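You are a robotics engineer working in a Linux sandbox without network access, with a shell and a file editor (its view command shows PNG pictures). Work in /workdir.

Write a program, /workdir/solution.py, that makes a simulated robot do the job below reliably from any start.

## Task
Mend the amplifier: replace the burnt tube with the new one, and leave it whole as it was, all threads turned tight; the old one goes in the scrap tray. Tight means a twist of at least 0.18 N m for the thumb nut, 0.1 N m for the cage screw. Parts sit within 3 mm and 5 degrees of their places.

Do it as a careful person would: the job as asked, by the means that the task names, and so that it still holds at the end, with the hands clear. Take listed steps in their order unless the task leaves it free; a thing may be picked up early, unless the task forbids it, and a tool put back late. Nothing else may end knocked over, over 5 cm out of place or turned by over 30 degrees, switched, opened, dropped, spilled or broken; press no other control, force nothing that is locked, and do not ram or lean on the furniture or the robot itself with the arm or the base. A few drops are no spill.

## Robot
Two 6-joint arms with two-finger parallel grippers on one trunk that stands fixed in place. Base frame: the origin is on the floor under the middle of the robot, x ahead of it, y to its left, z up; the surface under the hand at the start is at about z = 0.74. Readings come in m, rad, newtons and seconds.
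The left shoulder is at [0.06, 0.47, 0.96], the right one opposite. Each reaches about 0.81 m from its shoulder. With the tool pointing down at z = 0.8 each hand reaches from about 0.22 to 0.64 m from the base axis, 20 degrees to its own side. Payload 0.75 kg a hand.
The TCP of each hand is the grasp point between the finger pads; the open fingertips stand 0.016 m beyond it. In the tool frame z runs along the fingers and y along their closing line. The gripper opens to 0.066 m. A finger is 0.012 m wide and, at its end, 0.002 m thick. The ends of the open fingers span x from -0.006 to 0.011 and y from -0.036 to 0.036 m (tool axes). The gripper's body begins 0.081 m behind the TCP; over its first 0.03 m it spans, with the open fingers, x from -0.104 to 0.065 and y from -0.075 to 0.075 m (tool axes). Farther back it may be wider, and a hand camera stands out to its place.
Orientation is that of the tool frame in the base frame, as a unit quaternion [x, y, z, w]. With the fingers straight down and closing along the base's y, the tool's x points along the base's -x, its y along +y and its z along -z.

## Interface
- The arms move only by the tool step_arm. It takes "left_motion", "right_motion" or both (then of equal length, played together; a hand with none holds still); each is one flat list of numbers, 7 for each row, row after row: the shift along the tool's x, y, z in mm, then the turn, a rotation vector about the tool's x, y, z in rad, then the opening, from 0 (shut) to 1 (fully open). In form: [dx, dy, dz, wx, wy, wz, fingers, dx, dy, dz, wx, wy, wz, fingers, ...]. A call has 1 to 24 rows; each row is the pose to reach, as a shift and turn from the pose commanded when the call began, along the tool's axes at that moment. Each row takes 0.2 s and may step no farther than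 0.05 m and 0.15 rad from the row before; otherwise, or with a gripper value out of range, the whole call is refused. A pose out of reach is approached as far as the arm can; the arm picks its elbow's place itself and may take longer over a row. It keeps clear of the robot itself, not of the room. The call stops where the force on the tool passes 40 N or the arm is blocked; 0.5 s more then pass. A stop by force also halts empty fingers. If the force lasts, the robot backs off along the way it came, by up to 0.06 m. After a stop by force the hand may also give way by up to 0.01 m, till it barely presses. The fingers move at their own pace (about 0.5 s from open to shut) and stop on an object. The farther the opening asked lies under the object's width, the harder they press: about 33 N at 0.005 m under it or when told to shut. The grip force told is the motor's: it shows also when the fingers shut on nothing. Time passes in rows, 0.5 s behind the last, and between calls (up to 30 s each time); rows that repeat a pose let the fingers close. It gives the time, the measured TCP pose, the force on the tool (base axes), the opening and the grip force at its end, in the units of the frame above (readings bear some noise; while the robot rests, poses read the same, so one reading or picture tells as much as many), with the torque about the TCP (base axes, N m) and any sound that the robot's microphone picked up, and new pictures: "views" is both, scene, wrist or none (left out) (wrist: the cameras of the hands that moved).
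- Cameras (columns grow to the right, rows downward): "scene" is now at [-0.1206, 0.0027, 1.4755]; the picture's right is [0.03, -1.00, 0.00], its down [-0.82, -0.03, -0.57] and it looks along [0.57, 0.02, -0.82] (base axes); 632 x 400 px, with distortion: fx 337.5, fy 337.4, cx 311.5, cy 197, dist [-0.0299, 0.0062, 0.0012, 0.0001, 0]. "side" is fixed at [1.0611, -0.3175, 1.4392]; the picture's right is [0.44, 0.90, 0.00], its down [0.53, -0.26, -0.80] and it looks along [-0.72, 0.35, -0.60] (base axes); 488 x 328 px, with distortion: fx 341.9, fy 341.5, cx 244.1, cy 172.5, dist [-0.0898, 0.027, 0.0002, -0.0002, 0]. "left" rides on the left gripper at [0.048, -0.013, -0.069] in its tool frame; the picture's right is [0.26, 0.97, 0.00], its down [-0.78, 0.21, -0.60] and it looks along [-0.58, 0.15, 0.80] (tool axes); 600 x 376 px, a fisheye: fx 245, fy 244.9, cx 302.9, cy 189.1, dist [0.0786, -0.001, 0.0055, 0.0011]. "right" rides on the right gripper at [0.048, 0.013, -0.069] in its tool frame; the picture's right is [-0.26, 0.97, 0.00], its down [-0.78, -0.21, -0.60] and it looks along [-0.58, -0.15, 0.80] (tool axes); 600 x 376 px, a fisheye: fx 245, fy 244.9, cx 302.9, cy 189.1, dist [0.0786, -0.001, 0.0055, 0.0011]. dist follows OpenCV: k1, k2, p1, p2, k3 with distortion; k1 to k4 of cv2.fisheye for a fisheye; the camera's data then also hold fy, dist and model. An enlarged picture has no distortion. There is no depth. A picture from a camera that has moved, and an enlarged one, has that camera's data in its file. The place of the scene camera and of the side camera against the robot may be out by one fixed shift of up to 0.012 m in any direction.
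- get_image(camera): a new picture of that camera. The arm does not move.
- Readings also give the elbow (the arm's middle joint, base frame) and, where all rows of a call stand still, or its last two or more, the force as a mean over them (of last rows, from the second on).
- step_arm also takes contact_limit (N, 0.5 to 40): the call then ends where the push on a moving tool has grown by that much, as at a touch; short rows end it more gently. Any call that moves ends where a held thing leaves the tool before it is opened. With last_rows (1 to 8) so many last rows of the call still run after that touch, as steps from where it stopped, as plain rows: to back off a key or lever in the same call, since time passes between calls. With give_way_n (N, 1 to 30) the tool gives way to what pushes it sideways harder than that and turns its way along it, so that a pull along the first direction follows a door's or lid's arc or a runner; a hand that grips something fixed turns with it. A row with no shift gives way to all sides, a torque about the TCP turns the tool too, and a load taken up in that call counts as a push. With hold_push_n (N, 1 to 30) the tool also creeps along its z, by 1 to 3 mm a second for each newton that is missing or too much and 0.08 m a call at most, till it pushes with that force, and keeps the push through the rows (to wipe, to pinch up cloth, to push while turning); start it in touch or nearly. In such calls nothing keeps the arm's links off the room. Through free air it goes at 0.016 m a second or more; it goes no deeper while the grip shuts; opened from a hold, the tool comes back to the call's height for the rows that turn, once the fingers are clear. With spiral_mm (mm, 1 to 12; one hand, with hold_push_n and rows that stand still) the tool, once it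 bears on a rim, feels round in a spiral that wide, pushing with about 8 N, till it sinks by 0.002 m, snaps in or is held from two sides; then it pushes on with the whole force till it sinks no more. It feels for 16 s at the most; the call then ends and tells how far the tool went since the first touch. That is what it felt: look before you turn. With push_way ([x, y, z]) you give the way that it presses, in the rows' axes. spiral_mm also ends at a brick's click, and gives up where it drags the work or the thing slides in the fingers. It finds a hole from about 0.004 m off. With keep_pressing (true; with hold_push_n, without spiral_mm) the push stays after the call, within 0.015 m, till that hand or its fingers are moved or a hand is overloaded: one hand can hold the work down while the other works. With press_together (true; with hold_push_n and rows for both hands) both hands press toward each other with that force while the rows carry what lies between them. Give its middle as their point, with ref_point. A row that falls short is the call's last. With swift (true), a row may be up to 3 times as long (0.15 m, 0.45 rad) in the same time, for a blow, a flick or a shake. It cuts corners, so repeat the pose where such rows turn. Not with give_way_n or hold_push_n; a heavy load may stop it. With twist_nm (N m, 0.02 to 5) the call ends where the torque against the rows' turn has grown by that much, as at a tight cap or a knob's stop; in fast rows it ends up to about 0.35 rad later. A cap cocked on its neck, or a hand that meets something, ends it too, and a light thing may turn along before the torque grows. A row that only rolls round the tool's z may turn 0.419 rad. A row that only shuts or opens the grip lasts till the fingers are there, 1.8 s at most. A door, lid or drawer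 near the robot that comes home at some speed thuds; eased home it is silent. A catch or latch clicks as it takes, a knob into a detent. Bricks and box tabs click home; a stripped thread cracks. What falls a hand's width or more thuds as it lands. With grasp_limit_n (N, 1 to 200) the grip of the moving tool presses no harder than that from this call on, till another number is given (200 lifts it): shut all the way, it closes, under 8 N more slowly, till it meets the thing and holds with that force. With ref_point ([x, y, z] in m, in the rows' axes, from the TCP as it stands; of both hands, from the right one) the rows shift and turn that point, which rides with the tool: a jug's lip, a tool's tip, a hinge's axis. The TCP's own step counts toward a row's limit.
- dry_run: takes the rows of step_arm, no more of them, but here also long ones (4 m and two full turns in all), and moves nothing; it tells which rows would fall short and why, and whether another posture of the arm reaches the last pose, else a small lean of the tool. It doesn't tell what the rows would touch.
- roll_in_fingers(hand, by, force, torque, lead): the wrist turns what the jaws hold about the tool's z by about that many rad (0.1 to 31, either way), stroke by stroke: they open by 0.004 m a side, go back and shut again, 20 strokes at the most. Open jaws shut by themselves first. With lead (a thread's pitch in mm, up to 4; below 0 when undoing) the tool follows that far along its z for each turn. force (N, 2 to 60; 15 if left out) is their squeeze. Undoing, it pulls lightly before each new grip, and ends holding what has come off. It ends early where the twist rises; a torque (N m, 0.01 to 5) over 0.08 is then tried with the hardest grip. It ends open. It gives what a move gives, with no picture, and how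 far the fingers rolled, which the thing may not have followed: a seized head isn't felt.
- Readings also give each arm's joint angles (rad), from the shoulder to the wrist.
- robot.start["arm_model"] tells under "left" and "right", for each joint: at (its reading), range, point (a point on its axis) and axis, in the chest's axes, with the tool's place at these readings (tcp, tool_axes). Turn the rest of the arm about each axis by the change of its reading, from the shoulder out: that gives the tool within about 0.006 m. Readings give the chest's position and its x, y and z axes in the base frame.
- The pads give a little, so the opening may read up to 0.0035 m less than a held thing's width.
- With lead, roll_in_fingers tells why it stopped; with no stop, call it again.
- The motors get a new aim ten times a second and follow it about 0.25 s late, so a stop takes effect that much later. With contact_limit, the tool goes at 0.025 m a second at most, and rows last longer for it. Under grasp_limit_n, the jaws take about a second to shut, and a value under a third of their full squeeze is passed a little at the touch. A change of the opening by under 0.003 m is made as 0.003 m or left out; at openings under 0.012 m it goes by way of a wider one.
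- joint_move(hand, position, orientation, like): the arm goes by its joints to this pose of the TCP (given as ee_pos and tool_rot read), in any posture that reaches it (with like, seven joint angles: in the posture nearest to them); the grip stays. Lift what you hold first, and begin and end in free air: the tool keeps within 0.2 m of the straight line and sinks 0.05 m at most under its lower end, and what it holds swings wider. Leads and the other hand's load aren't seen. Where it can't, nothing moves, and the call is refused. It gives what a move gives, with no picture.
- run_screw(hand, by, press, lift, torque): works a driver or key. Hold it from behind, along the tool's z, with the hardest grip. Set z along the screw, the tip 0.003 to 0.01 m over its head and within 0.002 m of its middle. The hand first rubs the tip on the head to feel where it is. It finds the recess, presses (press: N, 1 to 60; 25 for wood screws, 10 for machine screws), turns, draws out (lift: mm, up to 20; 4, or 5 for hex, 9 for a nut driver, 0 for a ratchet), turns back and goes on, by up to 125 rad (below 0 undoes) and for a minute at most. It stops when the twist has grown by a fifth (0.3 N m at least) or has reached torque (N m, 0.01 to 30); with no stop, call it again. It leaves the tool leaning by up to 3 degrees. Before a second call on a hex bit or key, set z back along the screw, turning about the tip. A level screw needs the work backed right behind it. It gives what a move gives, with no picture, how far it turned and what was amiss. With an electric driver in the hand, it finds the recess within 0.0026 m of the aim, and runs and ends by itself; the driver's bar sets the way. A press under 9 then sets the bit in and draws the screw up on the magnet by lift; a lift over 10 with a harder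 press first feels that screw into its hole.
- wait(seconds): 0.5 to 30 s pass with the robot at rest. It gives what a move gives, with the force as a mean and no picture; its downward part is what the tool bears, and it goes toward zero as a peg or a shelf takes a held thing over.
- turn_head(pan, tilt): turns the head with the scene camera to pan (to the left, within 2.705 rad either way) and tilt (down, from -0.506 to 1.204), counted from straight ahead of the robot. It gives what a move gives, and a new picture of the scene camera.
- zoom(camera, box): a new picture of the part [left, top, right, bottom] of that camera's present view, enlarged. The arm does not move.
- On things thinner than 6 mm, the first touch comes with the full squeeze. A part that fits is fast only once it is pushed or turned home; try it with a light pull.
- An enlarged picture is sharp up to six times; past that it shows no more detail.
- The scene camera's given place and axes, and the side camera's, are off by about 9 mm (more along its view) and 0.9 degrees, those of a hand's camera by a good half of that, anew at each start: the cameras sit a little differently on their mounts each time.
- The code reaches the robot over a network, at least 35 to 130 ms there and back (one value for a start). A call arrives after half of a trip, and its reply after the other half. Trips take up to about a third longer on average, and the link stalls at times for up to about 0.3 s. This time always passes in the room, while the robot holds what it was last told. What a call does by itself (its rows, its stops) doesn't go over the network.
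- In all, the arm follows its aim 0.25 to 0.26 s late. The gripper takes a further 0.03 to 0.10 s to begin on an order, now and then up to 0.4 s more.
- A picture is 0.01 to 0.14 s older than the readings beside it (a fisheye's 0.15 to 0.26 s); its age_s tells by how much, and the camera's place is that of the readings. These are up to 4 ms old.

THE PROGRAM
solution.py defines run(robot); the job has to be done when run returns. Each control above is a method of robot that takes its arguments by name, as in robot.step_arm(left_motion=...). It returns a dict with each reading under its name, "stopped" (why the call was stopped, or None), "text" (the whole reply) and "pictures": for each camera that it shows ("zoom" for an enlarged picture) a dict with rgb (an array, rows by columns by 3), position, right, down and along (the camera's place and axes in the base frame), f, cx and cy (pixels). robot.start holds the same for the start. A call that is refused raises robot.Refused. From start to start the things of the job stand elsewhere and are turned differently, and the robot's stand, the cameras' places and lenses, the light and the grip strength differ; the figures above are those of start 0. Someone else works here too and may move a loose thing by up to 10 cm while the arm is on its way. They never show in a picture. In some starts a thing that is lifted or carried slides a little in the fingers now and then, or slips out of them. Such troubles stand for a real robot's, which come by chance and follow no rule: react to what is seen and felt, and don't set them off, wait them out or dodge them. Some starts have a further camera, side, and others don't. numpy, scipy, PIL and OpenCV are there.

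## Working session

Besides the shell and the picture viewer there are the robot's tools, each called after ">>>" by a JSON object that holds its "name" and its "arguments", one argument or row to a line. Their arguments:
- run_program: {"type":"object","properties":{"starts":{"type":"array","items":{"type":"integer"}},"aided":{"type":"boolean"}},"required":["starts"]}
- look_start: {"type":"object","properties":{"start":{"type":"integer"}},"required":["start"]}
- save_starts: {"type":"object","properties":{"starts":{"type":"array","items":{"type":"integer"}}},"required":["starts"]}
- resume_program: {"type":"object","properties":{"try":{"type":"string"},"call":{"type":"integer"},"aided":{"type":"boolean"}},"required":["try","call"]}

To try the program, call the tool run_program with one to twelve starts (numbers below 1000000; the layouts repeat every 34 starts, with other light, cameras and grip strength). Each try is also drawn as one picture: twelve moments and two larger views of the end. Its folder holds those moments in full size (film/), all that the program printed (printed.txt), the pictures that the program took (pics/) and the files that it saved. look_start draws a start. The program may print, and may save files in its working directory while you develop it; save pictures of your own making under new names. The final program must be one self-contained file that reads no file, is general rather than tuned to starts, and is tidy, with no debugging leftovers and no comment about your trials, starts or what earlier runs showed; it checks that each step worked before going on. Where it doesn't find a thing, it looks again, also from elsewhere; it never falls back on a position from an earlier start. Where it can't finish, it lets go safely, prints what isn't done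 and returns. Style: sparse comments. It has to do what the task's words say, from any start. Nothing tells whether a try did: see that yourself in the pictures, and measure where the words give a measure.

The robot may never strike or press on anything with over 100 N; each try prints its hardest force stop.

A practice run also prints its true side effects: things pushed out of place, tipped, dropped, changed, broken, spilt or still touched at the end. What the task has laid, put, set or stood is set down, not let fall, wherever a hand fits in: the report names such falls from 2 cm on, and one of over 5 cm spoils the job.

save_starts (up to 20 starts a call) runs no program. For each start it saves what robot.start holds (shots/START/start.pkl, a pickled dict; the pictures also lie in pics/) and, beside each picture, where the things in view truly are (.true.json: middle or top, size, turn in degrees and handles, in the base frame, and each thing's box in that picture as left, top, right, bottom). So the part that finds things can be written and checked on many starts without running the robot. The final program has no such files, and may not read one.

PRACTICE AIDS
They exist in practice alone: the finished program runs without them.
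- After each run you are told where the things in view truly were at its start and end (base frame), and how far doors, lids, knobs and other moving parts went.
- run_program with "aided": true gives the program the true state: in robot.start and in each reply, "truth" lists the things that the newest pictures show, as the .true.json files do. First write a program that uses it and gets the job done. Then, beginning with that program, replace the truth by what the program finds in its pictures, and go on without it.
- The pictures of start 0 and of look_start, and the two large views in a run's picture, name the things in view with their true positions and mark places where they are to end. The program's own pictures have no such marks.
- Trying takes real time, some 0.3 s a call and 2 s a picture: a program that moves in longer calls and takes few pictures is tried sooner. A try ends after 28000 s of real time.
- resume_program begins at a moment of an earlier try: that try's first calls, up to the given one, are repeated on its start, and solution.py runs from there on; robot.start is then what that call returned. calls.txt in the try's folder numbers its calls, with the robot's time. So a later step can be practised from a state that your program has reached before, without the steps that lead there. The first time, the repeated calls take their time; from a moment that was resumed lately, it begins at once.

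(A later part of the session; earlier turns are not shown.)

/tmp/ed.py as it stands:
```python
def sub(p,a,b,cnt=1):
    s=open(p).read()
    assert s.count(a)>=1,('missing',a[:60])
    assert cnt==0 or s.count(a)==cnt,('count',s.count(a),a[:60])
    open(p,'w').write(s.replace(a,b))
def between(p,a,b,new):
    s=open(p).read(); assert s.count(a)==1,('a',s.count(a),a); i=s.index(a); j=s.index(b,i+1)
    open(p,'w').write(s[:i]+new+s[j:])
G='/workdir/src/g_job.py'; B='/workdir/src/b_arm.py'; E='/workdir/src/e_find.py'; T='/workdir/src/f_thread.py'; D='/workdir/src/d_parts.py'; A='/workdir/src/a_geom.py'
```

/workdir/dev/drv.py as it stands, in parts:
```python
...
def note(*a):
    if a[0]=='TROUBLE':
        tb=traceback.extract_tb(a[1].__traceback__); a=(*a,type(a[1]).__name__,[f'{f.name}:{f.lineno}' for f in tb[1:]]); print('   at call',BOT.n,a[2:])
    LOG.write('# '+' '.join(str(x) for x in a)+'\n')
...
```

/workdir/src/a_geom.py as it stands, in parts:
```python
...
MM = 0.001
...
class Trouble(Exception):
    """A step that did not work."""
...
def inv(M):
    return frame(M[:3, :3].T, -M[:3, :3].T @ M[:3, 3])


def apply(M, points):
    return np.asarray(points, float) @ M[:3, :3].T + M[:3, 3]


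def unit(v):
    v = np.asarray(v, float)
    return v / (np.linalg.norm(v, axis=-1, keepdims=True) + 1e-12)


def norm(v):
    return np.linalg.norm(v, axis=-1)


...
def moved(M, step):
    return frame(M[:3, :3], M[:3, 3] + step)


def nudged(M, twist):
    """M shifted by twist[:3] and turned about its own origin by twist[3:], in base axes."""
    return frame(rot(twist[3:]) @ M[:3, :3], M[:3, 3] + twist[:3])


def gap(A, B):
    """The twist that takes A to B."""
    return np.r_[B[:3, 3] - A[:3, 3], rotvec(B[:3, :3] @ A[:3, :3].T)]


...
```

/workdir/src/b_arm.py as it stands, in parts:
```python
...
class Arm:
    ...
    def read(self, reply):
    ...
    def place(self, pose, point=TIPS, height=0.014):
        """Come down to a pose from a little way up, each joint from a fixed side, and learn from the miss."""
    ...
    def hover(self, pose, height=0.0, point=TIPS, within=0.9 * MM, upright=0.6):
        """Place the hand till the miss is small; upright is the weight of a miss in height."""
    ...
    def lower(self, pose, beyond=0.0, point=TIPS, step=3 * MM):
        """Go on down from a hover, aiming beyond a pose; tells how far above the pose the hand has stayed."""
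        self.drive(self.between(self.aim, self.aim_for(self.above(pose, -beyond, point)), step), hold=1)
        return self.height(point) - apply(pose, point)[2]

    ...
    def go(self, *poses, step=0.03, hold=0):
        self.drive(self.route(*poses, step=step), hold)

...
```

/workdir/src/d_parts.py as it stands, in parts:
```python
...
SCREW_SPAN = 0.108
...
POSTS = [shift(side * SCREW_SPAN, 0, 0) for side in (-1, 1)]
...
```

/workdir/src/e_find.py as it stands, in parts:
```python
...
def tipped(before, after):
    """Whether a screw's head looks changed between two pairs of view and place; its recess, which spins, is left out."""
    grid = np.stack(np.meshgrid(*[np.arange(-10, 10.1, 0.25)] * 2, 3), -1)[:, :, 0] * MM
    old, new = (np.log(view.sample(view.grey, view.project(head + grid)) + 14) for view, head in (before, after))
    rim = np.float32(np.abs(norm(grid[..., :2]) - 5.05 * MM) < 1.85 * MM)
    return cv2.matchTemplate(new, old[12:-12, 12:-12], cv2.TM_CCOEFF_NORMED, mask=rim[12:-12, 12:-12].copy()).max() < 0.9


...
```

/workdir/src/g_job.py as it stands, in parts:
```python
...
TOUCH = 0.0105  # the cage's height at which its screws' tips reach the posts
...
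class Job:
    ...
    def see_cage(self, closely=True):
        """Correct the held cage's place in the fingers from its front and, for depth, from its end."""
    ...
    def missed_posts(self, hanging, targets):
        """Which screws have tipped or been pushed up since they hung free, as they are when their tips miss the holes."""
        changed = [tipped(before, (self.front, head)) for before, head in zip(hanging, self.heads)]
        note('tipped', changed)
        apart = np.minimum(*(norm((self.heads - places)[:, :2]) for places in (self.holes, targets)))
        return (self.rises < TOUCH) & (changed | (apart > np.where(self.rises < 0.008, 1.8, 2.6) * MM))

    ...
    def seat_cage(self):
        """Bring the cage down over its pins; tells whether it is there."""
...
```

```bash
cd /workdir && cat src/d_parts.py && grep -n "def tipped" -A28 src/e_find.py && grep -n "def screw_heads" -A32 src/e_find.py && cat dev/sol_cage.py && cat /tmp/cl.sh
```

```text
# ---------------------------------------------------------------- the parts

TABLE = 0.74
STRAP = 0.92
SCREW_SPAN = 0.108
BARS = 11.3  # mm between the cage's bars

# Places in the amplifier's axes: the origin is on the cage's strap, x runs to the right and y to the back.
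POSTS = [shift(side * SCREW_SPAN, 0, 0) for side in (-1, 1)]
STUD = shift(-0.024, 0, -0.035)
SOCKETS = [shift(x, 0, -0.108) for x in (-0.06, 0.012)]


def screw_shape(eye):
    """A screw's head, with its underside at z = 0."""
    return np.vstack([ring(4.1, 4.0), ring(5.5, 2.6, LIGHT, facing=eye)])


def head_shape(eye):
    """The bright top of a screw's head, from afar."""
    return ring(5, 3, LIGHT)


def cage_shape(eye):
    """The top of the cage, with the strap at z = 0."""
    return np.vstack([edge((side * 45, s * 12, 0), (side * 124, s * 12, 0), count=18) for s in (1, -1) for side in (1, -1)]
                     + [oblong(252, 100, -2, count=30), oblong(77, 13, 29, count=12)]
                     + [ring(4.6, 3.5, LIGHT, (side * 108, 0), count=16) for side in (1, -1)])


def cage_face(eye):
    """Axes (along, out, up) and sizes of the cage's front or right end, whichever faces the eye."""
    return (np.array([Y, X, Z]), 51, 126) if eye[0] > -eye[1] else (np.array([X, -Y, Z]), 126, 51)


def cage_frame_shape(eye):
    """The rims and corners of a face of the cage, and its top."""
    axes, half, out = cage_face(eye)
    rims = [edge((4 - half, y, z) @ axes, (half - 4, y, z) @ axes, s * Z, DARK, 30) for y, z, s in ((out, -10, -1), (out, -124, -1), (out - 3, -112, 1))]
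    corners = [edge((s * (half - 0.5), out - 1, -4) @ axes, (s * (half - 0.5), out - 1, -122) @ axes, s * axes[0], DARK, 24) for s in (1, -1)]
    strap = [edge((side * 55, s * 12, 0), (side * 124, s * 12, 0)) for s in (1, -1) for side in (1, -1)]
    top = [edge((-120, s * 51, -2), (120, s * 51, -2), count=24) for s in (1, -1) if half < out]
    return np.vstack(rims + corners + strap + top)


def cage_face_shape(eye):
    axes, half, out = cage_face(eye)
    last = 9 if half > out else 3.5
    bars = [edge((x + s, out - 1.5, -16) @ axes, (x + s, out - 1.5, -104) @ axes, s * axes[0], DARK, 7)
            for x in np.arange(-last, last + 1) * BARS for s in (1, -1)]
    return np.vstack([cage_frame_shape(eye), *bars])


def posts_shape(eye):
    """The upper ends of the two brass posts that take the cage's screws."""
    parts = []
    for post in POSTS:
        rows = np.vstack([ring(6.4, -2, YELLOW, facing=-eye), ring(6.4, -2, facing=eye), ring(2.2, -2, DARK, count=16),
                          walls(6.4, -40, -5, eye - post[:3, 3], YELLOW, 10)])
        parts.append(rows + np.pad(post[:3, 3], (0, 9)))
    return np.vstack(parts)


def nut_shape(eye):
    """The thumb nut, with its underside at z = 0."""
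    return np.vstack([ring(13.3, 16, count=48), ring(3.3, 16, count=20)])


def bar_shape(eye):
    """The retainer bar, with its top at z = 0."""
    return np.vstack([oblong(106, 36, 0, RED, count=22), ring(11, 0, -RED, (36, 0)), ring(11, 0, -RED, (-36, 0)), ring(3, 0, -RED, count=14)])


def tube_shape(eye):
    """A tube along z, with the underside of its base at z = 0."""
    return np.vstack([walls(16.5, 1, 17, eye, DARK, 12), walls(13, 24, 61, eye, count=5), dome(13, 61, eye),
                      ring(16.5, 0, facing=None if eye[2] < 0 else eye), ring(16.5, 18, facing=eye)])


def tube_foot_shape(eye):
    """The part of a tube that shows while its top is gripped."""
    return np.vstack([walls(16.5, 1, 17, eye, DARK, 14), walls(13, 22, 42, eye, count=14), walls(4, -13, -7, eye, DARK, 5),
                      ring(16.5, 0, DARK, facing=eye, count=44), ring(13, 18, facing=eye, count=36)])


def tube_key_shape(eye):
    """The base of a plugged tube, with the white key line on its front."""
    line = [edge((s * 1.6, -16.6, 2), (s * 1.6, -16.6, 16), s * X, LIGHT, 12) for s in (1, -1)]
    return np.vstack([walls(16.5, 2, 16, eye, DARK, 10), ring(16.5, 0, DARK, facing=eye, count=44), *line])


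def tray_shape(eye):
    """The rim of the scrap tray."""
    return np.vstack([oblong(110, 140, 0, YELLOW, count=18), oblong(104, 134, 0, count=8)])


def leaflet_shape(eye):
    """The lower part of the leaflet that leans behind the amplifier, with the middle of its foot at the origin."""
    sides = [edge((s * 210, 0, 0), (s * 210, 90, 178), s * X, LIGHT, 16) for s in (1, -1)]
    return np.vstack([edge((-205, 0, 0), (205, 0, 0), -Y, LIGHT, 32), *sides])


def amp_boxes(amp):
    return [box(amp, (280, 190, 56), (0, 36, -152)), box(amp, (250, 72, 80), (0, 90, -84)),
            box(amp, (10, 10, 104), (-24, 0, -72)), box(amp, (34, 34, 84), (66, 0, -82)),
            *[box(amp @ post, (14, 14, 122), (0, 0, -63)) for post in POSTS]]


@dataclass(frozen=True)
class Part:
    """A part that is taken off and parked."""
    name: str
    shape: object
    size: tuple       # mm
    origin: float     # height of its origin over its foot
    grip: float       # width between the fingers
    margin: float     # bare table wanted round it
    distance: float   # distance wanted from other things
    merit: float      # the least merit of a true fit

    def boxes(self, pose):
        return [box(pose, self.size, (0, 0, self.size[2] / 2 - self.origin / MM))]


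CAGE = Part('cage', cage_shape, (252, 102, 154), 0.124, 0.014, 0.038, 0.22, 0.33)
NUT = Part('thumb nut', nut_shape, (27, 27, 16), 0.0, 0.027, 0.05, 0.09, 0.42)
BAR = Part('retainer bar', bar_shape, (106, 36, 12), 0.012, 0.037, 0.04, 0.08, 0.27)
65:def tipped(before, after):
66-    """Whether a screw's head looks changed between two pairs of view and place; its recess, which spins, is left out."""
67-    grid = np.stack(np.meshgrid(*[np.arange(-10, 10.1, 0.25)] * 2, 3), -1)[:, :, 0] * MM
68-    old, new = (np.log(view.sample(view.grey, view.project(head + grid)) + 14) for view, head in (before, after))
69-    rim = np.float32(np.abs(norm(grid[..., :2]) - 5.05 * MM) < 1.85 * MM)
70-    return cv2.matchTemplate(new, old[12:-12, 12:-12], cv2.TM_CCOEFF_NORMED, mask=rim[12:-12, 12:-12].copy()).max() < 0.9
71-
72-
73-def seated_cage(guess, view):
74-    """The cage on the amplifier in one picture of its front, or None; the span of its screw heads tells the depth."""
75-    poses, found = [guess @ shift(x, y, 0) for x, y in product(np.linspace(-0.049, 0.049, 15), repeat=2)], []
76-    poses = [guess, find_cage([view], STRAP)[0]] + sorted(poses, key=lambda M: -sum(screw_heads(M, view, 5)[1]))[:10]
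77-    for pose in [M for M in poses if M is not None]:
78-        for reach in (6, 5, 3.5):
79-            heads = screw_heads(pose, view, reach)[0]
80-            heads = view.eye + (heads - view.eye) * 2 * SCREW_SPAN / norm(heads[1] - heads[0])
81-            pose = flat_pose(*heads.mean(0), heading(heads[1] - heads[0]))
82-        pose, merit = fit(cage_face_shape, pose, [view], (2.5, 4, 4), (1.5, 1, 1), 0.4)
83-        found.append((merit + min(screw_heads(pose, view)[1]), pose))
84-    merit, pose = max(found, key=lambda pair: pair[0])
85-    return pose if merit > 1.2 else None
86-
87-
88-def held_cage(guess, view):
89-    """The cage near a guess in a picture of its front, and how well its screw heads agree.
90-
91-    Bars and rims repeat, so the bright heads tell which is which.
92-    """
93-    found = []
58:def screw_heads(cage, view, reach=3.5, lowest=0.0):
59-    """Where the heads are that lie on the cage's strap, or stand over it at a lowest height, and the merits of their fits."""
60-    guesses = [moved(M, Z * max(0, lowest - M[2, 3])) for M in (cage @ post for post in POSTS)]
61-    poses, merits = zip(*(fit(head_shape, guess, [view], (reach, reach, 0), grain=0.4) for guess in guesses))
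62-    return np.array(poses)[:, :3, 3], merits
63-
64-
65-def tipped(before, after):
66-    """Whether a screw's head looks changed between two pairs of view and place; its recess, which spins, is left out."""
67-    grid = np.stack(np.meshgrid(*[np.arange(-10, 10.1, 0.25)] * 2, 3), -1)[:, :, 0] * MM
68-    old, new = (np.log(view.sample(view.grey, view.project(head + grid)) + 14) for view, head in (before, after))
69-    rim = np.float32(np.abs(norm(grid[..., :2]) - 5.05 * MM) < 1.85 * MM)
70-    return cv2.matchTemplate(new, old[12:-12, 12:-12], cv2.TM_CCOEFF_NORMED, mask=rim[12:-12, 12:-12].copy()).max() < 0.9
71-
72-
73-def seated_cage(guess, view):
74-    """The cage on the amplifier in one picture of its front, or None; the span of its screw heads tells the depth."""
75-    poses, found = [guess @ shift(x, y, 0) for x, y in product(np.linspace(-0.049, 0.049, 15), repeat=2)], []
76-    poses = [guess, find_cage([view], STRAP)[0]] + sorted(poses, key=lambda M: -sum(screw_heads(M, view, 5)[1]))[:10]
77-    for pose in [M for M in poses if M is not None]:
78-        for reach in (6, 5, 3.5):
79-            heads = screw_heads(pose, view, reach)[0]
80-            heads = view.eye + (heads - view.eye) * 2 * SCREW_SPAN / norm(heads[1] - heads[0])
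81-            pose = flat_pose(*heads.mean(0), heading(heads[1] - heads[0]))
82-        pose, merit = fit(cage_face_shape, pose, [view], (2.5, 4, 4), (1.5, 1, 1), 0.4)
83-        found.append((merit + min(screw_heads(pose, view)[1]), pose))
84-    merit, pose = max(found, key=lambda pair: pair[0])
85-    return pose if merit > 1.2 else None
86-
87-
88-def held_cage(guess, view):
89-    """The cage near a guess in a picture of its front, and how well its screw heads agree.
90-
exec(open('/workdir/dev/drv.py').read())
ROUNDS=[(0,2.2),(0,-2.2),(2.2,0)]
def rounds(job):
    arm, amp = job.left, job.amp[job.left]
    job.rest(job.right); job.obtain(sol.CAGE)
    over = lambda up: amp @ shift(0, -0.0045, up) @ inv(arm.held)
    arm.load, (top, *across) = Z * 3.0, job.cage_way(over(0))
    arm.go(top, step=0.02); arm.go(*across, over(0.145), step=0.02, hold=2)
    job.see_cage(False); arm.bias = np.zeros(3)
    arm.go(over(0.145), over(0.035), step=0.012, hold=2)
    holes=job.holes.copy()
    for k,b in enumerate(ROUNDS):
        job.holes=holes+amp[:3,:2]@np.array(b)*MM
        note('ROUND',k,b); n=BOT.n
        ok=job.seat_cage(); r=job.rises*1000
        arm.go(moved(arm.pose, Z*0.025), step=0.003, hold=1); job.see_cage()
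        print(k,ok,BOT.n-n,r.round(1),'lifted',(job.rises*1000).round(1))
def run(robot):
    global LOG,BOT
    LOG=open('log.txt','w'); os.makedirs('f',exist_ok=True); bot=BOT=Bot(robot)
    job=bot.job=restore(bot,f'/workdir/runs/103_start{start_no()}/ck_*_p4.pkl')
    for a in job.cell.arms: a.read(robot.start)
    note('=====','cageon'); job.cell.fallen=None
    rounds(job)
#!/bin/bash
awk '/===== cageon/{p=1} p' runs/$1/log.txt | grep -v "^# fit\|zoom\|^#   miss" | python3 -c "
import sys,re
out='';n=0
for l in sys.stdin:
    if l.startswith('# heads'):
        l=re.sub(r'[,\[\]]','',l[8:]).strip(); print(out,'H',re.sub(' +',' ',l)); out=''
    elif l.startswith('# tipped'):
        if 'True' in l: print('   TIPPED',l[9:].replace('np.','').strip())
    elif l.startswith('#'): print(out,l[:130].strip()); out=''
    else:
        a=l.split()
        if len(a)>3:
            k=a[3].split('<')[0][:2]; m=re.search(r'F=\[(.*?)\]',l)
            out+=(a[0] if not out else '')+k+(('(%.0f)'%float(m.group(1).split()[2])) if m and k in('lo','fe') else '')+' '
"
```

```bash
cd /workdir && diff <(sed -n '/the cage$/,/the nut and the bar/p' old/src_103/g_job.py) <(sed -n '/the cage$/,/the nut and the bar/p' src/g_job.py); ls runs | tail -30; /tmp/cl.sh 105_start589 | head -70
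```

```text
44,46c44,48
<         self.front, self.heads = views[-1], screw_heads(arm.pose @ arm.held, views[-1])[0]
<         note('heads', round(merit, 2), ((self.heads - self.holes) @ self.amp[arm][:3, :3] * 1000).round(1).tolist(), np.degrees(gap(cage, self.amp[arm])[3:]).round(1), 'frame', ((apply(arm.pose @ arm.held, [p[:3, 3] for p in POSTS]) - self.holes) @ self.amp[arm][:3, :3] * 1000).round(1).tolist())
<         return arm.pose @ arm.held
---
>         cage, seat = arm.pose @ arm.held, self.amp[arm][2, 3]
>         self.front, self.heads = views[-1], screw_heads(cage, views[-1], lowest=seat + TURNS * PITCH)[0]
>         self.rises = np.array([(cage @ post)[2, 3] - seat for post in POSTS])
>         note('heads', round(merit, 2), (np.c_[((self.heads - self.holes) @ self.amp[arm][:3, :3])[:, :2], self.rises] * 1000).round(1).tolist(), np.degrees(gap(cage, self.amp[arm])[3:]).round(1), 'frame', (((apply(cage, [p[:3, 3] for p in POSTS]) - self.holes) @ self.amp[arm][:3, :3])[:, :2] * 1000).round(1).tolist())
>         return cage
56,58c58,59
<         rises = apply(self.see_cage(False), [post[:3, 3] for post in POSTS])[:, 2] - amp[2, 3]
<         note('rises', rises * 1000)
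<         if rises.min() < 0.009:
---
>         self.see_cage(False)
>         if self.rises.min() < 0.009:
61c62
<             for post in np.flatnonzero(rises < 0.009):
---
>             for post in np.flatnonzero(self.rises < 0.009):
66,80c67,72
<     def screws_enter(self, goal):
<         """Lower the cage till its screws' tips are in the posts; if one misses and tips over, lift it off again."""
<         arm, hanging = self.left, [(self.front, head) for head in self.heads]
<         for up in (0.009, 0.0075, 0.006, 0.0045, 0.002):
<             arm.lower(moved(goal, Z * up), point=arm.held[:3, 3])
<             self.see_cage()
<             note('tipped', [tipped(before, (self.front, head)) for before, head in zip(hanging, self.heads)])
<             if any(tipped(before, (self.front, head)) for before, head in zip(hanging, self.heads)):
<                 break
<             if (self.heads - self.holes)[:, 2].max() < 0.0075:
<                 return True
<         arm.go(moved(arm.pose, Z * 0.012), step=0.004)
<         self.see_cage()
<         # A screw that has caught in its thread holds the cage down.
<         return (self.heads - self.holes)[:, 2].min() < 0.008
---
>     def missed_posts(self, hanging, targets):
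>         """Which screws have tipped or been pushed up since they hung free, as they are when their tips miss the holes."""
>         changed = [tipped(before, (self.front, head)) for before, head in zip(hanging, self.heads)]
>         note('tipped', changed)
>         apart = np.minimum(*(norm((self.heads - places)[:, :2]) for places in (self.holes, targets)))
>         return (self.rises < TOUCH) & (changed | (apart > np.where(self.rises < 0.008, 1.8, 2.6) * MM))
83c75
<         """Lower the cage in steps till its screws have entered their posts; tells the hand's pose at the seat."""
---
>         """Lower the cage in steps till both screws have entered their posts; tells the hand's pose at the seat."""
86,87c78,79
<         goal = amp @ inv(arm.held)
<         for attempt in range(12):
---
>         goal, targets, hanging = amp @ inv(arm.held), self.holes.copy(), [(self.front, head) for head in self.heads]
>         for attempt in range(30):
89c81
<             for up, within in ((0.017, 2.0), (0.0125, 1.0)):
---
>             for up in (0.017, 0.0125, 0.009, 0.0075, 0.006, 0.0045, 0.002):
92,100c84,99
<                 off = self.holes - self.heads
<                 if off[:, 2].max() > -0.0065:
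<                     return goal
<                 if max(norm(off[:, :2]).max(), 0.11 * norm(tilt)) > (within + 0.1 * attempt) * MM:
<                     yaw = (off[1] - off[0]) @ amp[:3, 1] / (2 * SCREW_SPAN)
<                     goal = nudged(goal @ arm.held, 0.7 * np.r_[off.mean(0) + Z * up, tilt, yaw]) @ inv(arm.held)
<                     break
<             else:
<                 if self.screws_enter(goal):
---
>                 off = (targets - self.heads) * [1, 1, 0]
>                 span, yaw = (off[1] - off[0]) @ amp[:3, :2] / 2 / [1, SCREW_SPAN]
>                 if self.rises.min() > TOUCH:
>                     hanging = [(self.front, head) for head in self.heads]
>                     within = max(MM, abs(span) + 0.5 * MM) + 0.05 * MM * attempt + MM * (self.rises.min() > 0.015)
>                     if max(norm(off).max(), 0.11 * norm(tilt)) > within:
>                         goal = nudged(goal @ arm.held, 0.7 * np.r_[off.mean(0), tilt, yaw]) @ inv(arm.held)
>                         break
>                 elif (missed := self.missed_posts(hanging, targets)).any():
>                     # A screw that stands on its post leans away from the hole.
>                     sights = self.heads - self.front.eye
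>                     leans = self.heads + sights * (amp[2, 3] + TOUCH - self.heads[:, 2:]) / sights[:, 2:] - self.holes
>                     aside = targets - self.holes - missed[:, None] * 0.8 * MM * unit(leans * [1, 1, 0])
>                     targets = self.holes + np.clip(aside, -2 * MM, 2 * MM)
>                     note('missed', missed, 'leans', (leans @ amp[:3, :2] * 1000).round(1).tolist(), 'aside', (aside @ amp[:3, :2] * 1000).round(1).tolist())
>                     arm.go(moved(arm.pose, Z * 0.016), step=0.003)
101a101,103
>                 elif self.rises.max() < 0.0075:
>                     return goal
>             goal = moved(goal, Z * (amp - goal @ arm.held)[2, 3])
103a106,121
>     def seat_cage(self):
>         """Bring the cage down over its pins; tells whether it is there."""
>         arm, amp = self.left, self.amp[self.left]
>         goal = self.line_up_cage()
>         for attempt in range(3):
>             if attempt == 2:
>                 arm.feel_in()
>             else:
>                 arm.lower(goal, 0.004, arm.held[:3, 3])
>             if max(norm((self.see_cage() - amp)[:2, 3]), *self.rises) < 0.004:
>                 return True
>             if attempt == 0:
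>                 arm.go(amp @ shift(0, 0, 0.008) @ inv(arm.held), step=0.003, hold=1)
>                 goal = amp @ inv(arm.held)
>         return False
> 
115,121c133,134
<         goal = self.line_up_cage()
<         for attempt in range(6):
<             if attempt % 3 == 2:
<                 arm.feel_in()
<             else:
<                 arm.lower(goal, 0.004, arm.held[:3, 3])
<             if (self.see_cage() - amp)[2, 3] < 0.003:
---
>         for _ in range(3):
>             if self.seat_cage():
124,126c137
<             if attempt % 3 != 1:
<                 arm.go(amp @ shift(0, 0, 0.008) @ inv(arm.held), step=0.003, hold=1)
<                 goal = amp @ inv(arm.held)
---
>             arm.go(moved(arm.pose, Z * 0.025), step=0.003, hold=1)
101_start636
101_start637
101_start638
101_start639
101_start640
101_start641
101_start642
102_start643
102_start644
102_start645
102_start646
102_start647
102_start648
102_start649
102_start650
102_start651
102_start652
102_start653
102_start654
103_start452
103_start521
103_start589
103_start596
103_start640
103_start646
103_start647
103_start650
104_start589
105_start589
106_start589
 # ===== cageon
1go se go lo ro lo ro lo al se go pl lo(6) se go go go  H 1.47 -0.0 -6.5 156.1 -0.4 -7.5 161.2 1.3 0.4 0.2 frame -0.7 -6.4 -0.7 -7.5
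19go  # ROUND 0 (0, 0)
20se go  H 1.61 1.3 -4.3 31.0 0.3 -5.8 35.1 1.1 0.3 0.2 frame 0.3 -4.4 0.3 -5.5
24pl pl lo(3)  H 1.61 0.7 -2.6 17.5 -0.6 -0.6 18.1 0.1 0.1 -0.6 frame -0.5 -1.9 -0.4 -0.1
29pl pl pl lo(1)  H 1.63 1.0 -0.1 18.6 -0.3 -0.7 18.6 -0. -0.1 0.2 frame -0.0 0.7 0.0 -0.2
35lo(3)  H 1.63 1.6 1.1 15.2 0.4 -0.3 16.1 0.3 0.1 0.4 frame 0.6 2.0 0.6 0.2
38lo(1)  H 1.63 1.4 0.7 11.2 0.1 -0.3 12.0 0.2 0. 0.2 frame 0.1 1.2 0.2 0.3
41pl pl pl pl lo(2)  H 1.62 0.6 0.3 19.2 0.5 2.6 19.8 0.2 0.2 -0.1 frame -0.2 1.0 -0.2 1.1
48pl lo(2)  H 1.62 -0.1 -0.1 18.3 -0.2 0.9 18.4 0. -0.1 0.2 frame -1.0 0.6 -0.9 -0.5
52lo(2)  H 1.61 -0.0 -0.1 14.2 -0.3 0.7 14.4 0. 0. 0.3 frame -1.1 0.5 -1.0 -0.9
55lo(2)  H 1.63 0.2 -0.1 10.8 -0.0 0.5 11.1 0.1 0. 0.3 frame -0.9 0.5 -0.8 -0.9
58lo(2)  H 1.64 -0.2 -0.1 8.5 -0.7 0.8 8.9 0.1 -0.1 0.3 frame -1.7 0.7 -1.6 -0.7
61lo(0)  H 1.6 -0.1 -0.2 5.8 -0.1 -0.2 7.3 0.4 -0. 0.3 frame -1.6 0.6 -1.5 -0.6
64lo(4)  H 1.49 -0.0 -0.6 0.4 -0.2 0.0 2.0 0.4 0.1 0.1 frame -1.1 0.1 -1.0 -0.7
67go  H 1.62 1.8 -0.5 17.0 1.4 -0.1 22.7 1.5 -0.1 -0.1 frame 0.4 -0.8 0.4 -0.7
 # ROUND 1 (0, 0)
 H 1.62 1.9 -1.1 17.9 1.5 0.2 23.1 1.4 0. -0.1 frame 0.7 -0.9 0.7 -0.7
72pl lo(1)  H 1.63 0.2 1.1 16.8 -0.2 1.3 20.0 0.9 0.2 -0.1 frame -1.2 0.9 -1.2 1.0
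76lo(2)  H 1.63 0.3 1.5 11.7 -0.1 1.8 15.1 0.9 0.2 -0.1 frame -1.0 1.4 -1.0 1.5
79pl lo(2)  H 1.62 0.4 -0.2 18.5 -0.1 0.0 18.4 -0. -0.2 0.1 frame -0.8 0.4 -0.8 -0.1
83lo(2)  H 1.62 0.5 0.0 13.4 0.1 -0.1 13.5 0. -0.1 0.1 frame -0.8 0.4 -0.7 -0.3
86lo(2)  H 1.64 0.5 0.2 10.5 -0.0 0.3 10.5 0. -0.2 -0. frame -1.0 0.2 -0.9 0.1
89lo(2)  H 1.62 0.2 -0.6 8.9 -0.3 -0.1 8.3 -0.1 -0.3 0.1 frame -1.1 0.1 -1.0 -0.5
92lo(2)  H 1.6 0.1 -0.9 6.7 -0.1 -0.3 7.5 0.2 -0.1 -0.1 frame -1.3 -0.4 -1.2 -0.2
95lo(5)  H 1.49 0.1 -0.6 0.6 -0.1 -0.1 0.2 -0.1 0.1 0.1 frame -0.3 0.4 -0.2 -0.4
98go  H 1.63 2.0 -0.5 16.7 1.5 2.4 22.2 1.5 0. -0.3 frame 0.8 0.9 0.8 1.9
 # ROUND 2 (0, 0)
 H 1.63 2.1 -0.3 17.0 1.6 2.5 22.6 1.5 0.2 -0.4 frame 0.8 0.8 0.8 1.9
103pl pl pl pl pl pl pl lo(1)  H 1.63 0.3 -1.5 15.5 -0.2 -1.4 18.8 0.9 -0.2 0.1 frame -1.0 -0.6 -1.0 -1.2
113lo(3)  H 1.62 0.7 -0.7 12.7 0.3 -0.8 16.6 1. -0. 0.2 frame -0.6 0.3 -0.6 -0.7
116pl pl pl lo(1)  H 1.61 -0.2 0.3 12.3 -0.5 0.6 13.3 0.3 -0.9 0. frame -1.5 1.1 -1.4 0.7
122pl pl pl pl pl pl pl lo(1)  H 1.63 -0.5 1.7 19.9 -0.7 1.6 21.7 0.5 -0. 0.1 frame -1.8 2.5 -1.7 1.7
132lo(2)  H 1.63 -0.3 1.0 16.4 -0.9 0.4 18.3 0.5 0.1 0.3 frame -1.7 2.0 -1.6 0.7
135lo(3)  H 1.62 -0.8 0.9 13.2 -1.1 0.3 15.0 0.5 0. 0.2 frame -2.1 1.5 -2.1 0.4
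138pl pl lo(2)  H 1.62 1.7 -0.3 17.0 1.4 -0.9 17.6 0.2 0.1 0.2 frame 0.4 0.4 0.5 -0.7
143lo(1)  H 1.63 1.4 -0.0 12.1 1.0 -0.3 12.3 0. 0. 0.2 frame 0.1 0.6 0.1 -0.2
146pl pl pl lo(2)  H 1.63 -0.0 1.9 17.0 -0.7 2.1 17.5 0.1 -0. 0.2 frame -1.3 3.3 -1.3 2.1
152pl pl pl pl pl pl pl lo(-8)  H 1.61 -1.2 -1.7 19.1 -1.8 -1.0 16.8 -0.6 -0.1 0.1 frame -2.6 -0.6 -2.5 -1.1
162lo(-2)  H 1.62 0.1 -2.0 15.4 -0.2 -1.6 12.3 -0.8 -0.2 0.2 frame -1.0 -0.9 -1.0 -1.8
165pl pl pl lo(2)  H 1.62 1.8 0.6 19.0 1.4 0.5 20.2 0.3 -0.1 0.3 frame 0.5 1.6 0.6 0.4
171lo(3)  H 1.61 1.4 0.4 15.8 1.1 -0.3 17.4 0.4 0.1 0.3 frame 0.2 1.1 0.2 -0.2
174lo(2)  H 1.63 1.5 0.9 12.1 1.1 0.3 13.4 0.3 -0. 0.2 frame 0.1 1.7 0.2 0.5
177pl pl pl pl pl pl pl lo(2)  H 1.62 -0.1 0.8 18.4 -0.7 -0.5 19.2 0.2 -0. 0.3 frame -1.5 1.6 -1.5 0.1
187lo(1)  H 1.63 -1.5 0.7 13.2 -1.8 -0.5 13.2 0. 0. 0.4 frame -2.8 1.3 -2.8 -0.3
190pl pl lo(2)  H 1.62 0.4 -1.2 20.5 0.1 -0.7 21.6 0.3 0.1 -0. frame -0.9 -0.5 -0.8 -0.6
195lo(2)  H 1.61 0.5 -0.8 16.9 0.1 -0.2 17.7 0.2 0. -0. frame -0.8 0.2 -0.7 -0.0
198lo(-2)  H 1.63 0.2 -0.1 11.5 0.1 0.4 11.4 -0. -0.1 -0. frame -1.0 0.5 -0.9 0.4
201lo(1)  H 1.64 1.0 0.8 11.1 0.6 0.7 12.3 0.3 0.2 -0.1 frame -0.4 1.0 -0.4 1.0
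204lo(2)  H 1.63 0.5 0.3 8.8 0.4 0.8 9.9 0.3 0.1 0. frame -0.6 1.1 -0.6 0.8
207lo(2)  H 1.62 0.2 -0.5 6.2 -0.1 -0.3 6.1 -0. -0.1 -0.2 frame -0.4 0.6 -0.3 0.9
210lo(4)  H 1.49 -0.0 -0.4 0.4 -0.1 0.2 0.3 -0. -0.2 -0.1 frame -0.0 0.8 0.1 1.0
213go  H 1.61 2.0 -0.8 20.9 1.6 2.0 20.3 -0.1 -0.5 -0.5 frame 1.7 0.8 1.7 2.3
 # ROUND 3 (0, 0)
 H 1.6 2.0 -0.1 20.6 1.7 2.0 20.9 0.1 -0.5 -0.4 frame 1.7 1.2 1.7 2.3
218pl lo(2)  H 1.6 0.4 -0.5 19.6 -0.0 -0.1 21.5 0.5 0.1 -0. frame -0.0 0.7 0.0 0.5
222lo(3)  H 1.63 -0.1 -0.5 14.1 -0.5 -0.4 16.3 0.6 0.3 0.1 frame -0.5 0.7 -0.4 0.2
225pl lo(2)  H 1.61 0.1 -1.2 20.7 -0.3 -0.3 20.7 -0. -0.2 -0.1 frame -0.3 0.0 -0.2 0.2
229lo(2)  H 1.6 0.4 0.2 16.5 -0.0 0.6 16.9 0.1 -0.2 -0.1 frame 0.0 1.2 0.1 1.2
232lo(2)  H 1.61 0.2 0.1 13.1 -0.3 1.0 13.2 0. -0.2 -0.1 frame -0.3 1.6 -0.2 1.6
235lo(2)  H 1.61 0.1 0.5 11.8 -0.4 1.1 11.9 0. -0.2 -0.1 frame -0.3 1.8 -0.2 1.8
238pl pl lo(2)  H 1.61 0.3 -1.1 17.5 -0.2 -0.2 18.2 0.2 -0. -0.2 frame -0.1 0.1 -0.0 0.5
243lo(1)  H 1.63 -0.7 -1.8 11.9 -1.1 -0.9 12.4 0.1 -0.1 -0.2 frame -1.2 -0.7 -1.1 -0.1
246pl lo(4)  H 1.63 1.0 -0.2 17.6 0.5 -0.0 18.8 0.3 0.1 0. frame 0.6 1.0 0.6 0.6
250lo(2)  H 1.63 1.0 -0.3 12.7 0.7 -0.3 13.7 0.3 0.1 0. frame 0.6 0.9 0.7 0.5
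253lo(3)  H 1.62 0.5 -0.5 9.3 0.1 -0.2 10.3 0.3 0.2 0. frame 0.1 0.6 0.1 0.3
256lo(3)  H 1.62 0.1 -0.8 6.7 -0.4 -0.0 7.7 0.3 0.2 -0.2 frame -0.6 0.1 -0.6 0.5
259lo(2)  H 1.63 0.0 -0.3 5.8 -0.2 -0.5 6.2 0.1 0.1 -0. frame -0.5 0.4 -0.4 0.3
262lo(5)  H 1.47 0.1 -0.3 0.3 0.1 0.2 0.2 -0. -0.1 -0. frame 0.2 0.9 0.3 0.8
265go  H 1.62 2.3 -1.8 19.9 1.7 -0.1 20.3 0.1 -0.6 -0.2 frame 2.3 -0.0 2.3 0.3
```

```bash
cd /workdir && sed -n '/def do_screw/,/^    # ---/p' src/g_job.py | head -120; sed -n '/def steps/,$p' src/g_job.py | head -120; cat src/h_run.py
```

```text
    def do_screw(self, post):
        thread = self.thread_of(post)
        thread.do_up(0.1)
        self.check_rise(thread, screw_shape, self.tight[post], 0.0)

    def check_rise(self, thread, shape, tight, rise):
        """Let go of a threaded part and see that it stands so much higher than it did at first."""
        thread.arm.let_go(thread.width + 0.02, 0.03)
        now = self.look_round(thread.arm, shape, moved(tight, Z * rise), thread.height / MM, thread.width / 2 + 0.0025)
        note('rise', None if now is None else (now - tight)[:3, 3] * 1000)
        if now is None or abs((now - tight)[2, 3] - rise) > 0.003:
            thread.rise = TURNS * PITCH if now is None else float(np.clip((now - tight)[2, 3], 0, TURNS * PITCH))
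            raise Trouble('a thread has not gone all the way')

    # ------------------------------------------------------------ carrying and parking
    def steps(self):
        follow = ('see whether the amplifier has moved', self.follow_amp)
        take_off = lambda part: (f'take the {part.name} off', partial(self.take_off, part))
        return [('calibrate the arms', self.calibrate), ('find the amplifier', self.find_amp),
                ('undo the left cage screw', partial(self.undo_screw, 0)), ('undo the right cage screw', partial(self.undo_screw, 1)),
                take_off(CAGE), follow, take_off(NUT), follow, take_off(BAR),
                ('tell which tube is burnt', self.find_burnt), ('put the burnt tube in the scrap tray', self.scrap_burnt), follow,
                ('plug the new tube in', self.fit_new), follow, ('put the retainer bar back', self.bar_on),
                ('put the thumb nut back', self.nut_on), ('tighten the thumb nut', self.do_nut), follow, ('put the cage back', self.cage_on),
                ('tighten the left cage screw', partial(self.do_screw, 0)), ('tighten the right cage screw', partial(self.do_screw, 1))]

    def attempt(self, text, step, tries=6):
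        self.cell.fallen = None
        for again in range(tries):
            try:
                if again:
                    self.back_off()
                step()
                return True
            except Exception as trouble:
                print(f'{text}: {trouble}')
                note('TROUBLE', trouble)
        return False

    def back_off(self):
        """Draw empty hands back along their fingers, and lift what the others hold unless it is stuck."""
        for arm in sorted(self.cell.arms, key=lambda arm: arm.held is not None):
            if arm.held is not None and arm.height() < HIGH:
                start = arm.height()
                self.cell.play({arm: arm.route(arm.raised(arm.pose, 0.04), step=0.008)})
                if self.cell.cut and arm.height() < start + 0.01:
                    arm.held = None
            if arm.held is None and arm.height() < 1.04:
                arm.set_grip(max(arm.width + 0.012, 0.03))
                arm.go(arm.leaned(arm.pose @ shift(0, 0, -0.04), 0.22), step=0.012)

    def empty_hands(self):
        if self.left.held is not None:
            self.park(self.part) if self.part else self.hand_to_right()
        if self.right.held is not None:
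            self.lay_down(self.right)

    def clear_hands(self):
        for arm in self.cell.arms:
            self.rest(arm)


def run(robot):
    job = Job(robot)
    steps = job.steps()
    while steps and job.attempt(*steps[0]):
        steps.pop(0)
    if steps:
        job.attempt('draw back', job.back_off, 1)
        job.attempt('set down what the hands hold', job.empty_hands)
    job.attempt('clear the hands', job.clear_hands)
    print('Not done: ' + '; '.join(text for text, _ in steps) if steps else 'The amplifier is mended.')
```

```bash
cd /workdir && /tmp/cl.sh 106_start589 | grep -B2 "missed\|ROUND" | cut -c1-150 | head -75
```

```text
 # ===== cageon
1go se go lo ro lo ro lo al se go pl lo(7) se go go go  H 1.54 -1.2 -6.2 149.6 -1.7 -7.2 153.2 1. 0.5 0.1 frame -2.1 -6.4 -2.0 -7.2
19go  # ROUND 0 (0, 2.2)
--
35lo(4)  H 1.63 0.8 1.0 8.2 1.3 1.5 10.3 0.6 0.3 -0.1 frame -0.3 1.0 -0.2 1.2
38lo(0)  H 1.62 0.5 1.4 7.5 1.4 3.5 8.1 0.2 0.2 -0.4 frame -0.5 1.0 -0.4 2.4
 # missed [False  True] leans [[1.0, -1.6], [0.8, 1.1]] aside [[0.0, 0.0], [-0.5, -0.6]]
--
65lo(4)  H 1.59 -1.1 2.3 8.1 0.5 1.6 8.0 -0. -0. 0.2 frame -0.8 1.6 -0.7 0.7
   TIPPED [False_, True_]
 # missed [False  True] leans [[-0.6, -0.1], [-0.1, -1.0]] aside [[0.0, 0.0], [-0.4, 0.2]]
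--
85lo(3)  H 1.61 -1.3 0.5 10.7 0.4 1.5 8.9 -0.5 0.1 0.2 frame -0.6 2.5 -0.5 1.3
88lo(3)  H 1.61 -1.8 2.1 8.7 0.5 2.8 7.9 -0.2 -0. 0.1 frame -0.6 2.0 -0.5 1.4
 # missed [ True  True] leans [[-1.4, 0.3], [-0.1, 0.2]] aside [[0.8, -0.1], [-0.2, -0.6]]
--
131lo(2)  H 1.61 0.0 0.6 7.8 1.1 3.0 7.8 0. -0.1 -0.4 frame 0.8 0.6 0.8 1.7
   TIPPED [True_, False_]
 # missed [ True  True] leans [[0.5, -2.1], [0.5, 0.3]] aside [[0.6, 0.6], [-0.9, -1.0]]
--
160lo(2)  H 1.61 -0.1 2.2 8.1 0.2 1.2 8.6 0.1 0.1 0.1 frame 0.9 1.8 1.0 1.0
163lo(3)  H 1.6 0.4 2.5 7.9 0.7 2.2 8.1 0.1 0.1 0.1 frame 1.2 1.9 1.3 1.3
 # missed [ True False] leans [[0.8, -0.1], [0.2, -0.2]] aside [[-0.2, 0.7], [-0.9, -1.0]]
--
188lo(4)  H 1.58 -1.1 3.5 8.1 -0.0 3.7 7.6 -0.1 -0.2 0.2 frame 0.1 2.7 0.2 1.8
   TIPPED [False_, True_]
 # missed [ True  True] leans [[-0.6, 1.0], [-0.7, 0.8]] aside [[0.2, 0.0], [-0.3, -1.6]]
--
218lo(5)  H 1.6 0.4 3.4 7.6 -0.4 0.9 6.5 -0.3 -0. 0.7 frame 1.4 2.1 1.5 -0.7
   TIPPED [False_, True_]
 # missed [ True  True] leans [[0.9, 0.5], [-1.4, -3.2]] aside [[-0.5, -0.4], [-0.0, -0.9]]
--
248lo(1)  H 1.63 0.2 0.6 7.8 -0.2 -2.3 6.0 -0.5 -0.3 0.4 frame 0.4 0.7 0.5 -1.2
   TIPPED [True_, False_]
 # missed [ True False] leans [[0.7, -2.1], [-1.2, -6.9]] aside [[-0.7, 0.4], [-0.0, -0.9]]
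--
272lo(2)  H 1.62 -1.1 2.3 8.3 -0.5 1.8 8.1 -0.1 0.3 0.1 frame -0.2 1.9 -0.2 1.2
275lo(6)  H 1.57 -0.8 3.9 8.1 -0.1 4.2 8.0 -0. -0. -0. frame 0.3 2.4 0.4 2.2
 # missed [ True  True] leans [[-0.4, 1.4], [-0.6, 1.6]] aside [[-0.5, -0.4], [0.3, -1.6]]
--
320lo(4)  H 1.32 0.2 -0.3 3.1 0.1 -2.2 0.6 -0.7 -0.5 0.1 frame 0.6 -0.6 0.7 -1.2
   TIPPED [True_, True_]
 # missed [ True  True] leans [[1.0, -4.8], [-0.9, -6.8]] aside [[-0.6, 0.4], [0.4, -0.8]]
--
354lo(2)  H 1.22 2.7 0.7 12.6 -1.8 -1.3 12.9 0.1 0.3 0.5 frame -2.1 2.0 -2.0 -0.1
357lo(2)  H 1.27 2.6 0.7 10.0 -2.0 -1.3 10.4 0.1 0.4 0.4 frame -2.3 1.6 -2.2 -0.3
 # missed [ True False] leans [[2.7, 0.2], [-2.0, -1.4]] aside [[-1.4, 0.3], [0.4, -0.8]]
--
380lo(2)  H 1.09 -4.5 3.4 9.1 -2.2 1.4 9.0 -0. 0.1 0.2 frame -3.2 2.5 -3.2 1.5
   TIPPED [True_, False_]
 # missed [ True False] leans [[-4.3, 1.9], [-2.5, -0.2]] aside [[-0.7, 0.0], [0.4, -0.8]]
--
389lo(1)  H 1.33 3.6 0.1 13.1 -1.9 -0.4 12.7 -0.1 0.3 0.5 frame -2.3 1.9 -2.2 -0.4
392lo(3)  H 1.28 3.6 -0.4 9.3 -1.0 -1.1 9.3 0. 0.4 0.5 frame -2.4 1.7 -2.4 -0.6
 # missed [ True False] leans [[3.8, -1.6], [-1.3, -2.3]] aside [[-1.4, 0.3], [0.4, -0.8]]
--
415fe(8)  H 1.12 -6.1 -3.7 3.4 -2.7 4.9 7.0 1. -0.5 -1.2 frame -3.1 -1.2 -3.1 3.2
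418go  H 1.09 2.5 -14.8 23.4 -0.5 0.2 25.9 0.6 1. -3.3 frame 0.3 -13.3 -0.0 -1.2
 # ROUND 1 (0, -2.2)
--
457lo(1)  H 1.04 -0.9 6.4 7.3 0.4 2.9 7.7 0.1 0.2 1. frame -2.0 3.7 -1.9 -0.3
   TIPPED [True_, True_]
 # missed [ True  True] leans [[-0.3, 3.1], [-0.3, 0.1]] aside [[0.1, -0.8], [0.8, -0.2]]
--
490lo(2)  H 1.26 -0.4 1.5 3.9 -0.1 1.8 4.9 0.3 0.2 -0.1 frame -1.6 1.0 -1.5 1.2
   TIPPED [True_, False_]
 # missed [ True  True] leans [[0.4, -3.0], [-1.1, -2.7]] aside [[-0.0, -0.0], [1.1, 0.5]]
--
524lo(2)  H 1.13 0.9 0.0 7.3 -0.5 2.1 8.1 0.2 0. 0.6 frame -2.3 1.2 -2.2 -1.4
   TIPPED [True_, False_]
 # missed [ True False] leans [[1.5, -3.2], [-1.1, -0.4]] aside [[-0.4, 0.7], [1.1, 0.5]]
--
571lo(2)  H 1.05 -1.3 2.0 4.2 -0.2 1.9 5.6 0.4 0.4 0.2 frame -1.5 1.7 -1.4 0.8
   TIPPED [True_, False_]
 # missed [ True  True] leans [[-0.5, -2.5], [-1.2, -2.6]] aside [[-0.2, 1.5], [1.4, 1.2]]
```

```bash
cd /workdir && cat > /tmp/e1.py <<'EOF'
exec(open('/tmp/ed.py').read())
s=open(G).read()
a=s.index("    def missed_posts(self")
b=s.index("    def seat_cage(self")
new='''    def missed_posts(self, changed, targets):
        """Which screws have tipped or been pushed up, as they are when their tips miss the holes."""
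        apart = np.minimum(*(norm((self.heads - places)[:, :2]) for places in (self.holes, targets)))
        # A screw that stands in its hole over a lower strap looks changed too, but is in its place.
        limits = np.where(changed, self.rises < 0.0055, np.where(self.rises < 0.008, 1.8, 2.6)) * MM
        return (self.rises < TOUCH) & (apart > limits)

    def toward_holes(self, tips):
        """The way in which each screw leans that stands on its post: toward the hole."""
        sights = self.heads - self.front.eye
        leans = (self.heads + sights * (self.amp[self.left][2, 3] + TOUCH - self.heads[:, 2:]) / sights[:, 2:] - tips) * [1, 1, 0]
        note('leans', (leans @ self.amp[self.left][:3, :2] * 1000).round(1).tolist())
        return unit(leans) * ((norm(leans) > 1.2 * MM) & (self.rises > 0.0055))[:, None]

    def line_up_cage(self):
        """Lower the cage in steps till both screws have entered their posts; tells the hand's pose at the seat."""
        arm, amp, posts = self.left, self.amp[self.left], np.array(POSTS)[:, :3, 3]
        cage, aside = self.see_cage(), np.zeros((2, 3))
        goal, front, heads, play = amp @ inv(arm.held), self.front, self.heads, self.heads - apply(cage, posts)
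        for attempt in range(30):
            arm.hover(moved(goal, Z * 0.022), point=arm.held[:3, 3], within=1.0 * MM, upright=0.25)
            for up in (0.017, 0.0125, 0.009, 0.0075, 0.006, 0.0045, 0.002):
                arm.lower(moved(goal, Z * up), point=arm.held[:3, 3])
                cage = self.see_cage()
                if self.rises.min() > TOUCH:
                    front, heads, play = self.front, self.heads, self.heads - apply(cage, posts)
                changed = np.array([tipped((front, old), (self.front, new)) for old, new in zip(heads, self.heads)])
                note('tipped', changed)
                tips, missed = apply(cage, posts) + play, self.missed_posts(changed, self.holes + aside)
                if missed.any():
                    aside = np.clip(aside + 0.7 * MM * self.toward_holes(tips) * (missed & changed)[:, None], -2 * MM, 2 * MM)
                    note('missed', missed, 'aside', (aside @ amp[:3, :2] * 1000).round(1).tolist())
                    arm.go(moved(arm.pose, Z * 0.016), step=0.003)
                elif self.rises.max() < 0.0075:
                    return goal
                off, tilt = (self.holes + aside - tips) * [1, 1, 0], gap(cage, amp)[3:5]
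                span, yaw = (off[1] - off[0]) @ amp[:3, :2] / 2 / [1, SCREW_SPAN]
                within = max(MM, abs(span) + 0.5 * MM) + (0.025 * attempt + np.interp(self.rises.min(), [0.0135, 0.016], [0, 1])) * MM
                if missed.any() or self.rises.min() > 0.0095 and max(norm(off).max(), 0.11 * norm(tilt)) > within:
                    goal = nudged(goal @ arm.held, 0.7 * np.r_[off.mean(0), tilt, yaw]) @ inv(arm.held)
                    break
            else:
                # Both screws are in, and the cage rests on a pin.
                return goal
            goal = moved(goal, Z * (amp - goal @ arm.held)[2, 3])
        raise Trouble('the screws of the cage do not enter their posts')

'''
open(G,'w').write(s[:a]+new+s[b:])
EOF
python /tmp/e1.py; grep -n "def unit" -A4 src/a_geom.py; grep -n "def nudged" -A5 src/*.py; grep -n "def obtain" -A32 src/g_job.py; grep -n "def cage_way" -A22 src/g_job.py
```

```text
57:def unit(v):
58-    v = np.asarray(v, float)
59-    return v / (np.linalg.norm(v, axis=-1, keepdims=True) + 1e-12)
60-
61-
src/a_geom.py:79:def nudged(M, twist):
src/a_geom.py-80-    """M shifted by twist[:3] and turned about its own origin by twist[3:], in base axes."""
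src/a_geom.py-81-    return frame(rot(twist[3:]) @ M[:3, :3], M[:3, 3] + twist[:3])
src/a_geom.py-82-
src/a_geom.py-83-
src/a_geom.py-84-def gap(A, B):
264:    def obtain(self, part):
265-        if self.part is CAGE and part is not CAGE:
266-            self.take_off(CAGE)
267-        self.part = part
268-        if self.left.held is None:
269-            (self.fetch if self.on_table(part) else self.lift)(part)
270-
271-    def look_about(self, arm, point, height):
272-        """Wide pictures all round a spot."""
273-        arm.set_grip(OPEN)
274-        if clearance(np.r_[point[:2], STRAP][None], amp_boxes(self.amp[arm])) < 0.1:
275-            height = max(height, 0.945)
276-        views = []
277-        for roll in arm.three_rolls():
278-            if views:
279-                arm.roll(roll, hold=1)
280-            else:
281-                arm.travel(arm.over(np.r_[point[:2], height], roll), HIGH, hold=2)
282-            views.append(self.cell.look(arm))
283-        return views
284-
285-    def table_in(self, views, z):
286-        return Table(views, self.amp[views[0].owner], z, self.tables[views[0].owner].tint)
287-
288-    def spot_part(self, part, views):
289-        """Where a parked part lies in some views, or None."""
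290-        last = self.parked[part]
291-        if part is CAGE:
292-            guesses = [find_cage(views, TABLE + part.origin, (0.1, 0.72), (-0.1, 0.8))[0]]
293-        else:
294-            table = self.table_in(views, TABLE + part.size[2] * MM)
295-            odd = (np.abs(table.bright) > 0.4) | (np.hypot(table.red, table.yellow) > 0.17)
296-            guesses = table.oblongs(odd & (self.tables[self.left].room > 0), ~odd & np.isfinite(table.red), *np.multiply(part.size[:2], 0.9))
207:    def cage_way(self, end):
208-        """Poses that take the held cage up and across to over a pose, level all the way, and turn it far from the amplifier."""
209-        arm, start, amp = self.left, self.left.pose, self.amp[self.left]
210-        line = np.linspace(start[:3, 3], end[:3, 3], 8) * [1, 1, 0] + Z * STRAP
211-        leaving = norm((end - amp)[:2, 3]) > norm((start - amp)[:2, 3])
212-        shares = [(0, 0)] * int(leaving) + [(0.6 * leaving + 0.4 * t, t) for t in np.linspace(0, 1, 6)] + [(1, 1)] * int(not leaving)
213-        for height in (0.235, 0.21, 0.185, 0.16) if clearance(line, self.leaflet) < 0.15 else (0.16,):
214-            start, end = (moved(M, Z * (STRAP + height - (M @ arm.held)[2, 3])) for M in (start, end))
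215-            way = [arm.raised(nudged(start, gap(start, end) * np.repeat(share, 3)), 0) for share in shares]
216-            if all(arm.reaches(M, 0.02) for M in way):
217-                break
218-        return way
219-
220-    def park(self, part):
221-        arm, boxes = self.left, self.obstacles(self.left)
222-        grips, spared = [inv(arm.held), self.grips[part]], self.elbow_room() if part is CAGE else []
223-        try:
224-            if part is NUT and BAR not in self.homes:
225-                spared = BAR.boxes(self.parking(BAR, [self.bar_grip()], boxes))
226-            spot = self.parking(part, grips, boxes + spared)
227-        except Trouble:
228-            spot = self.parking(part, grips, boxes, 0.005)
229-        pose, foot = spot @ inv(arm.held), apply(arm.held, -Z * part.origin)
```

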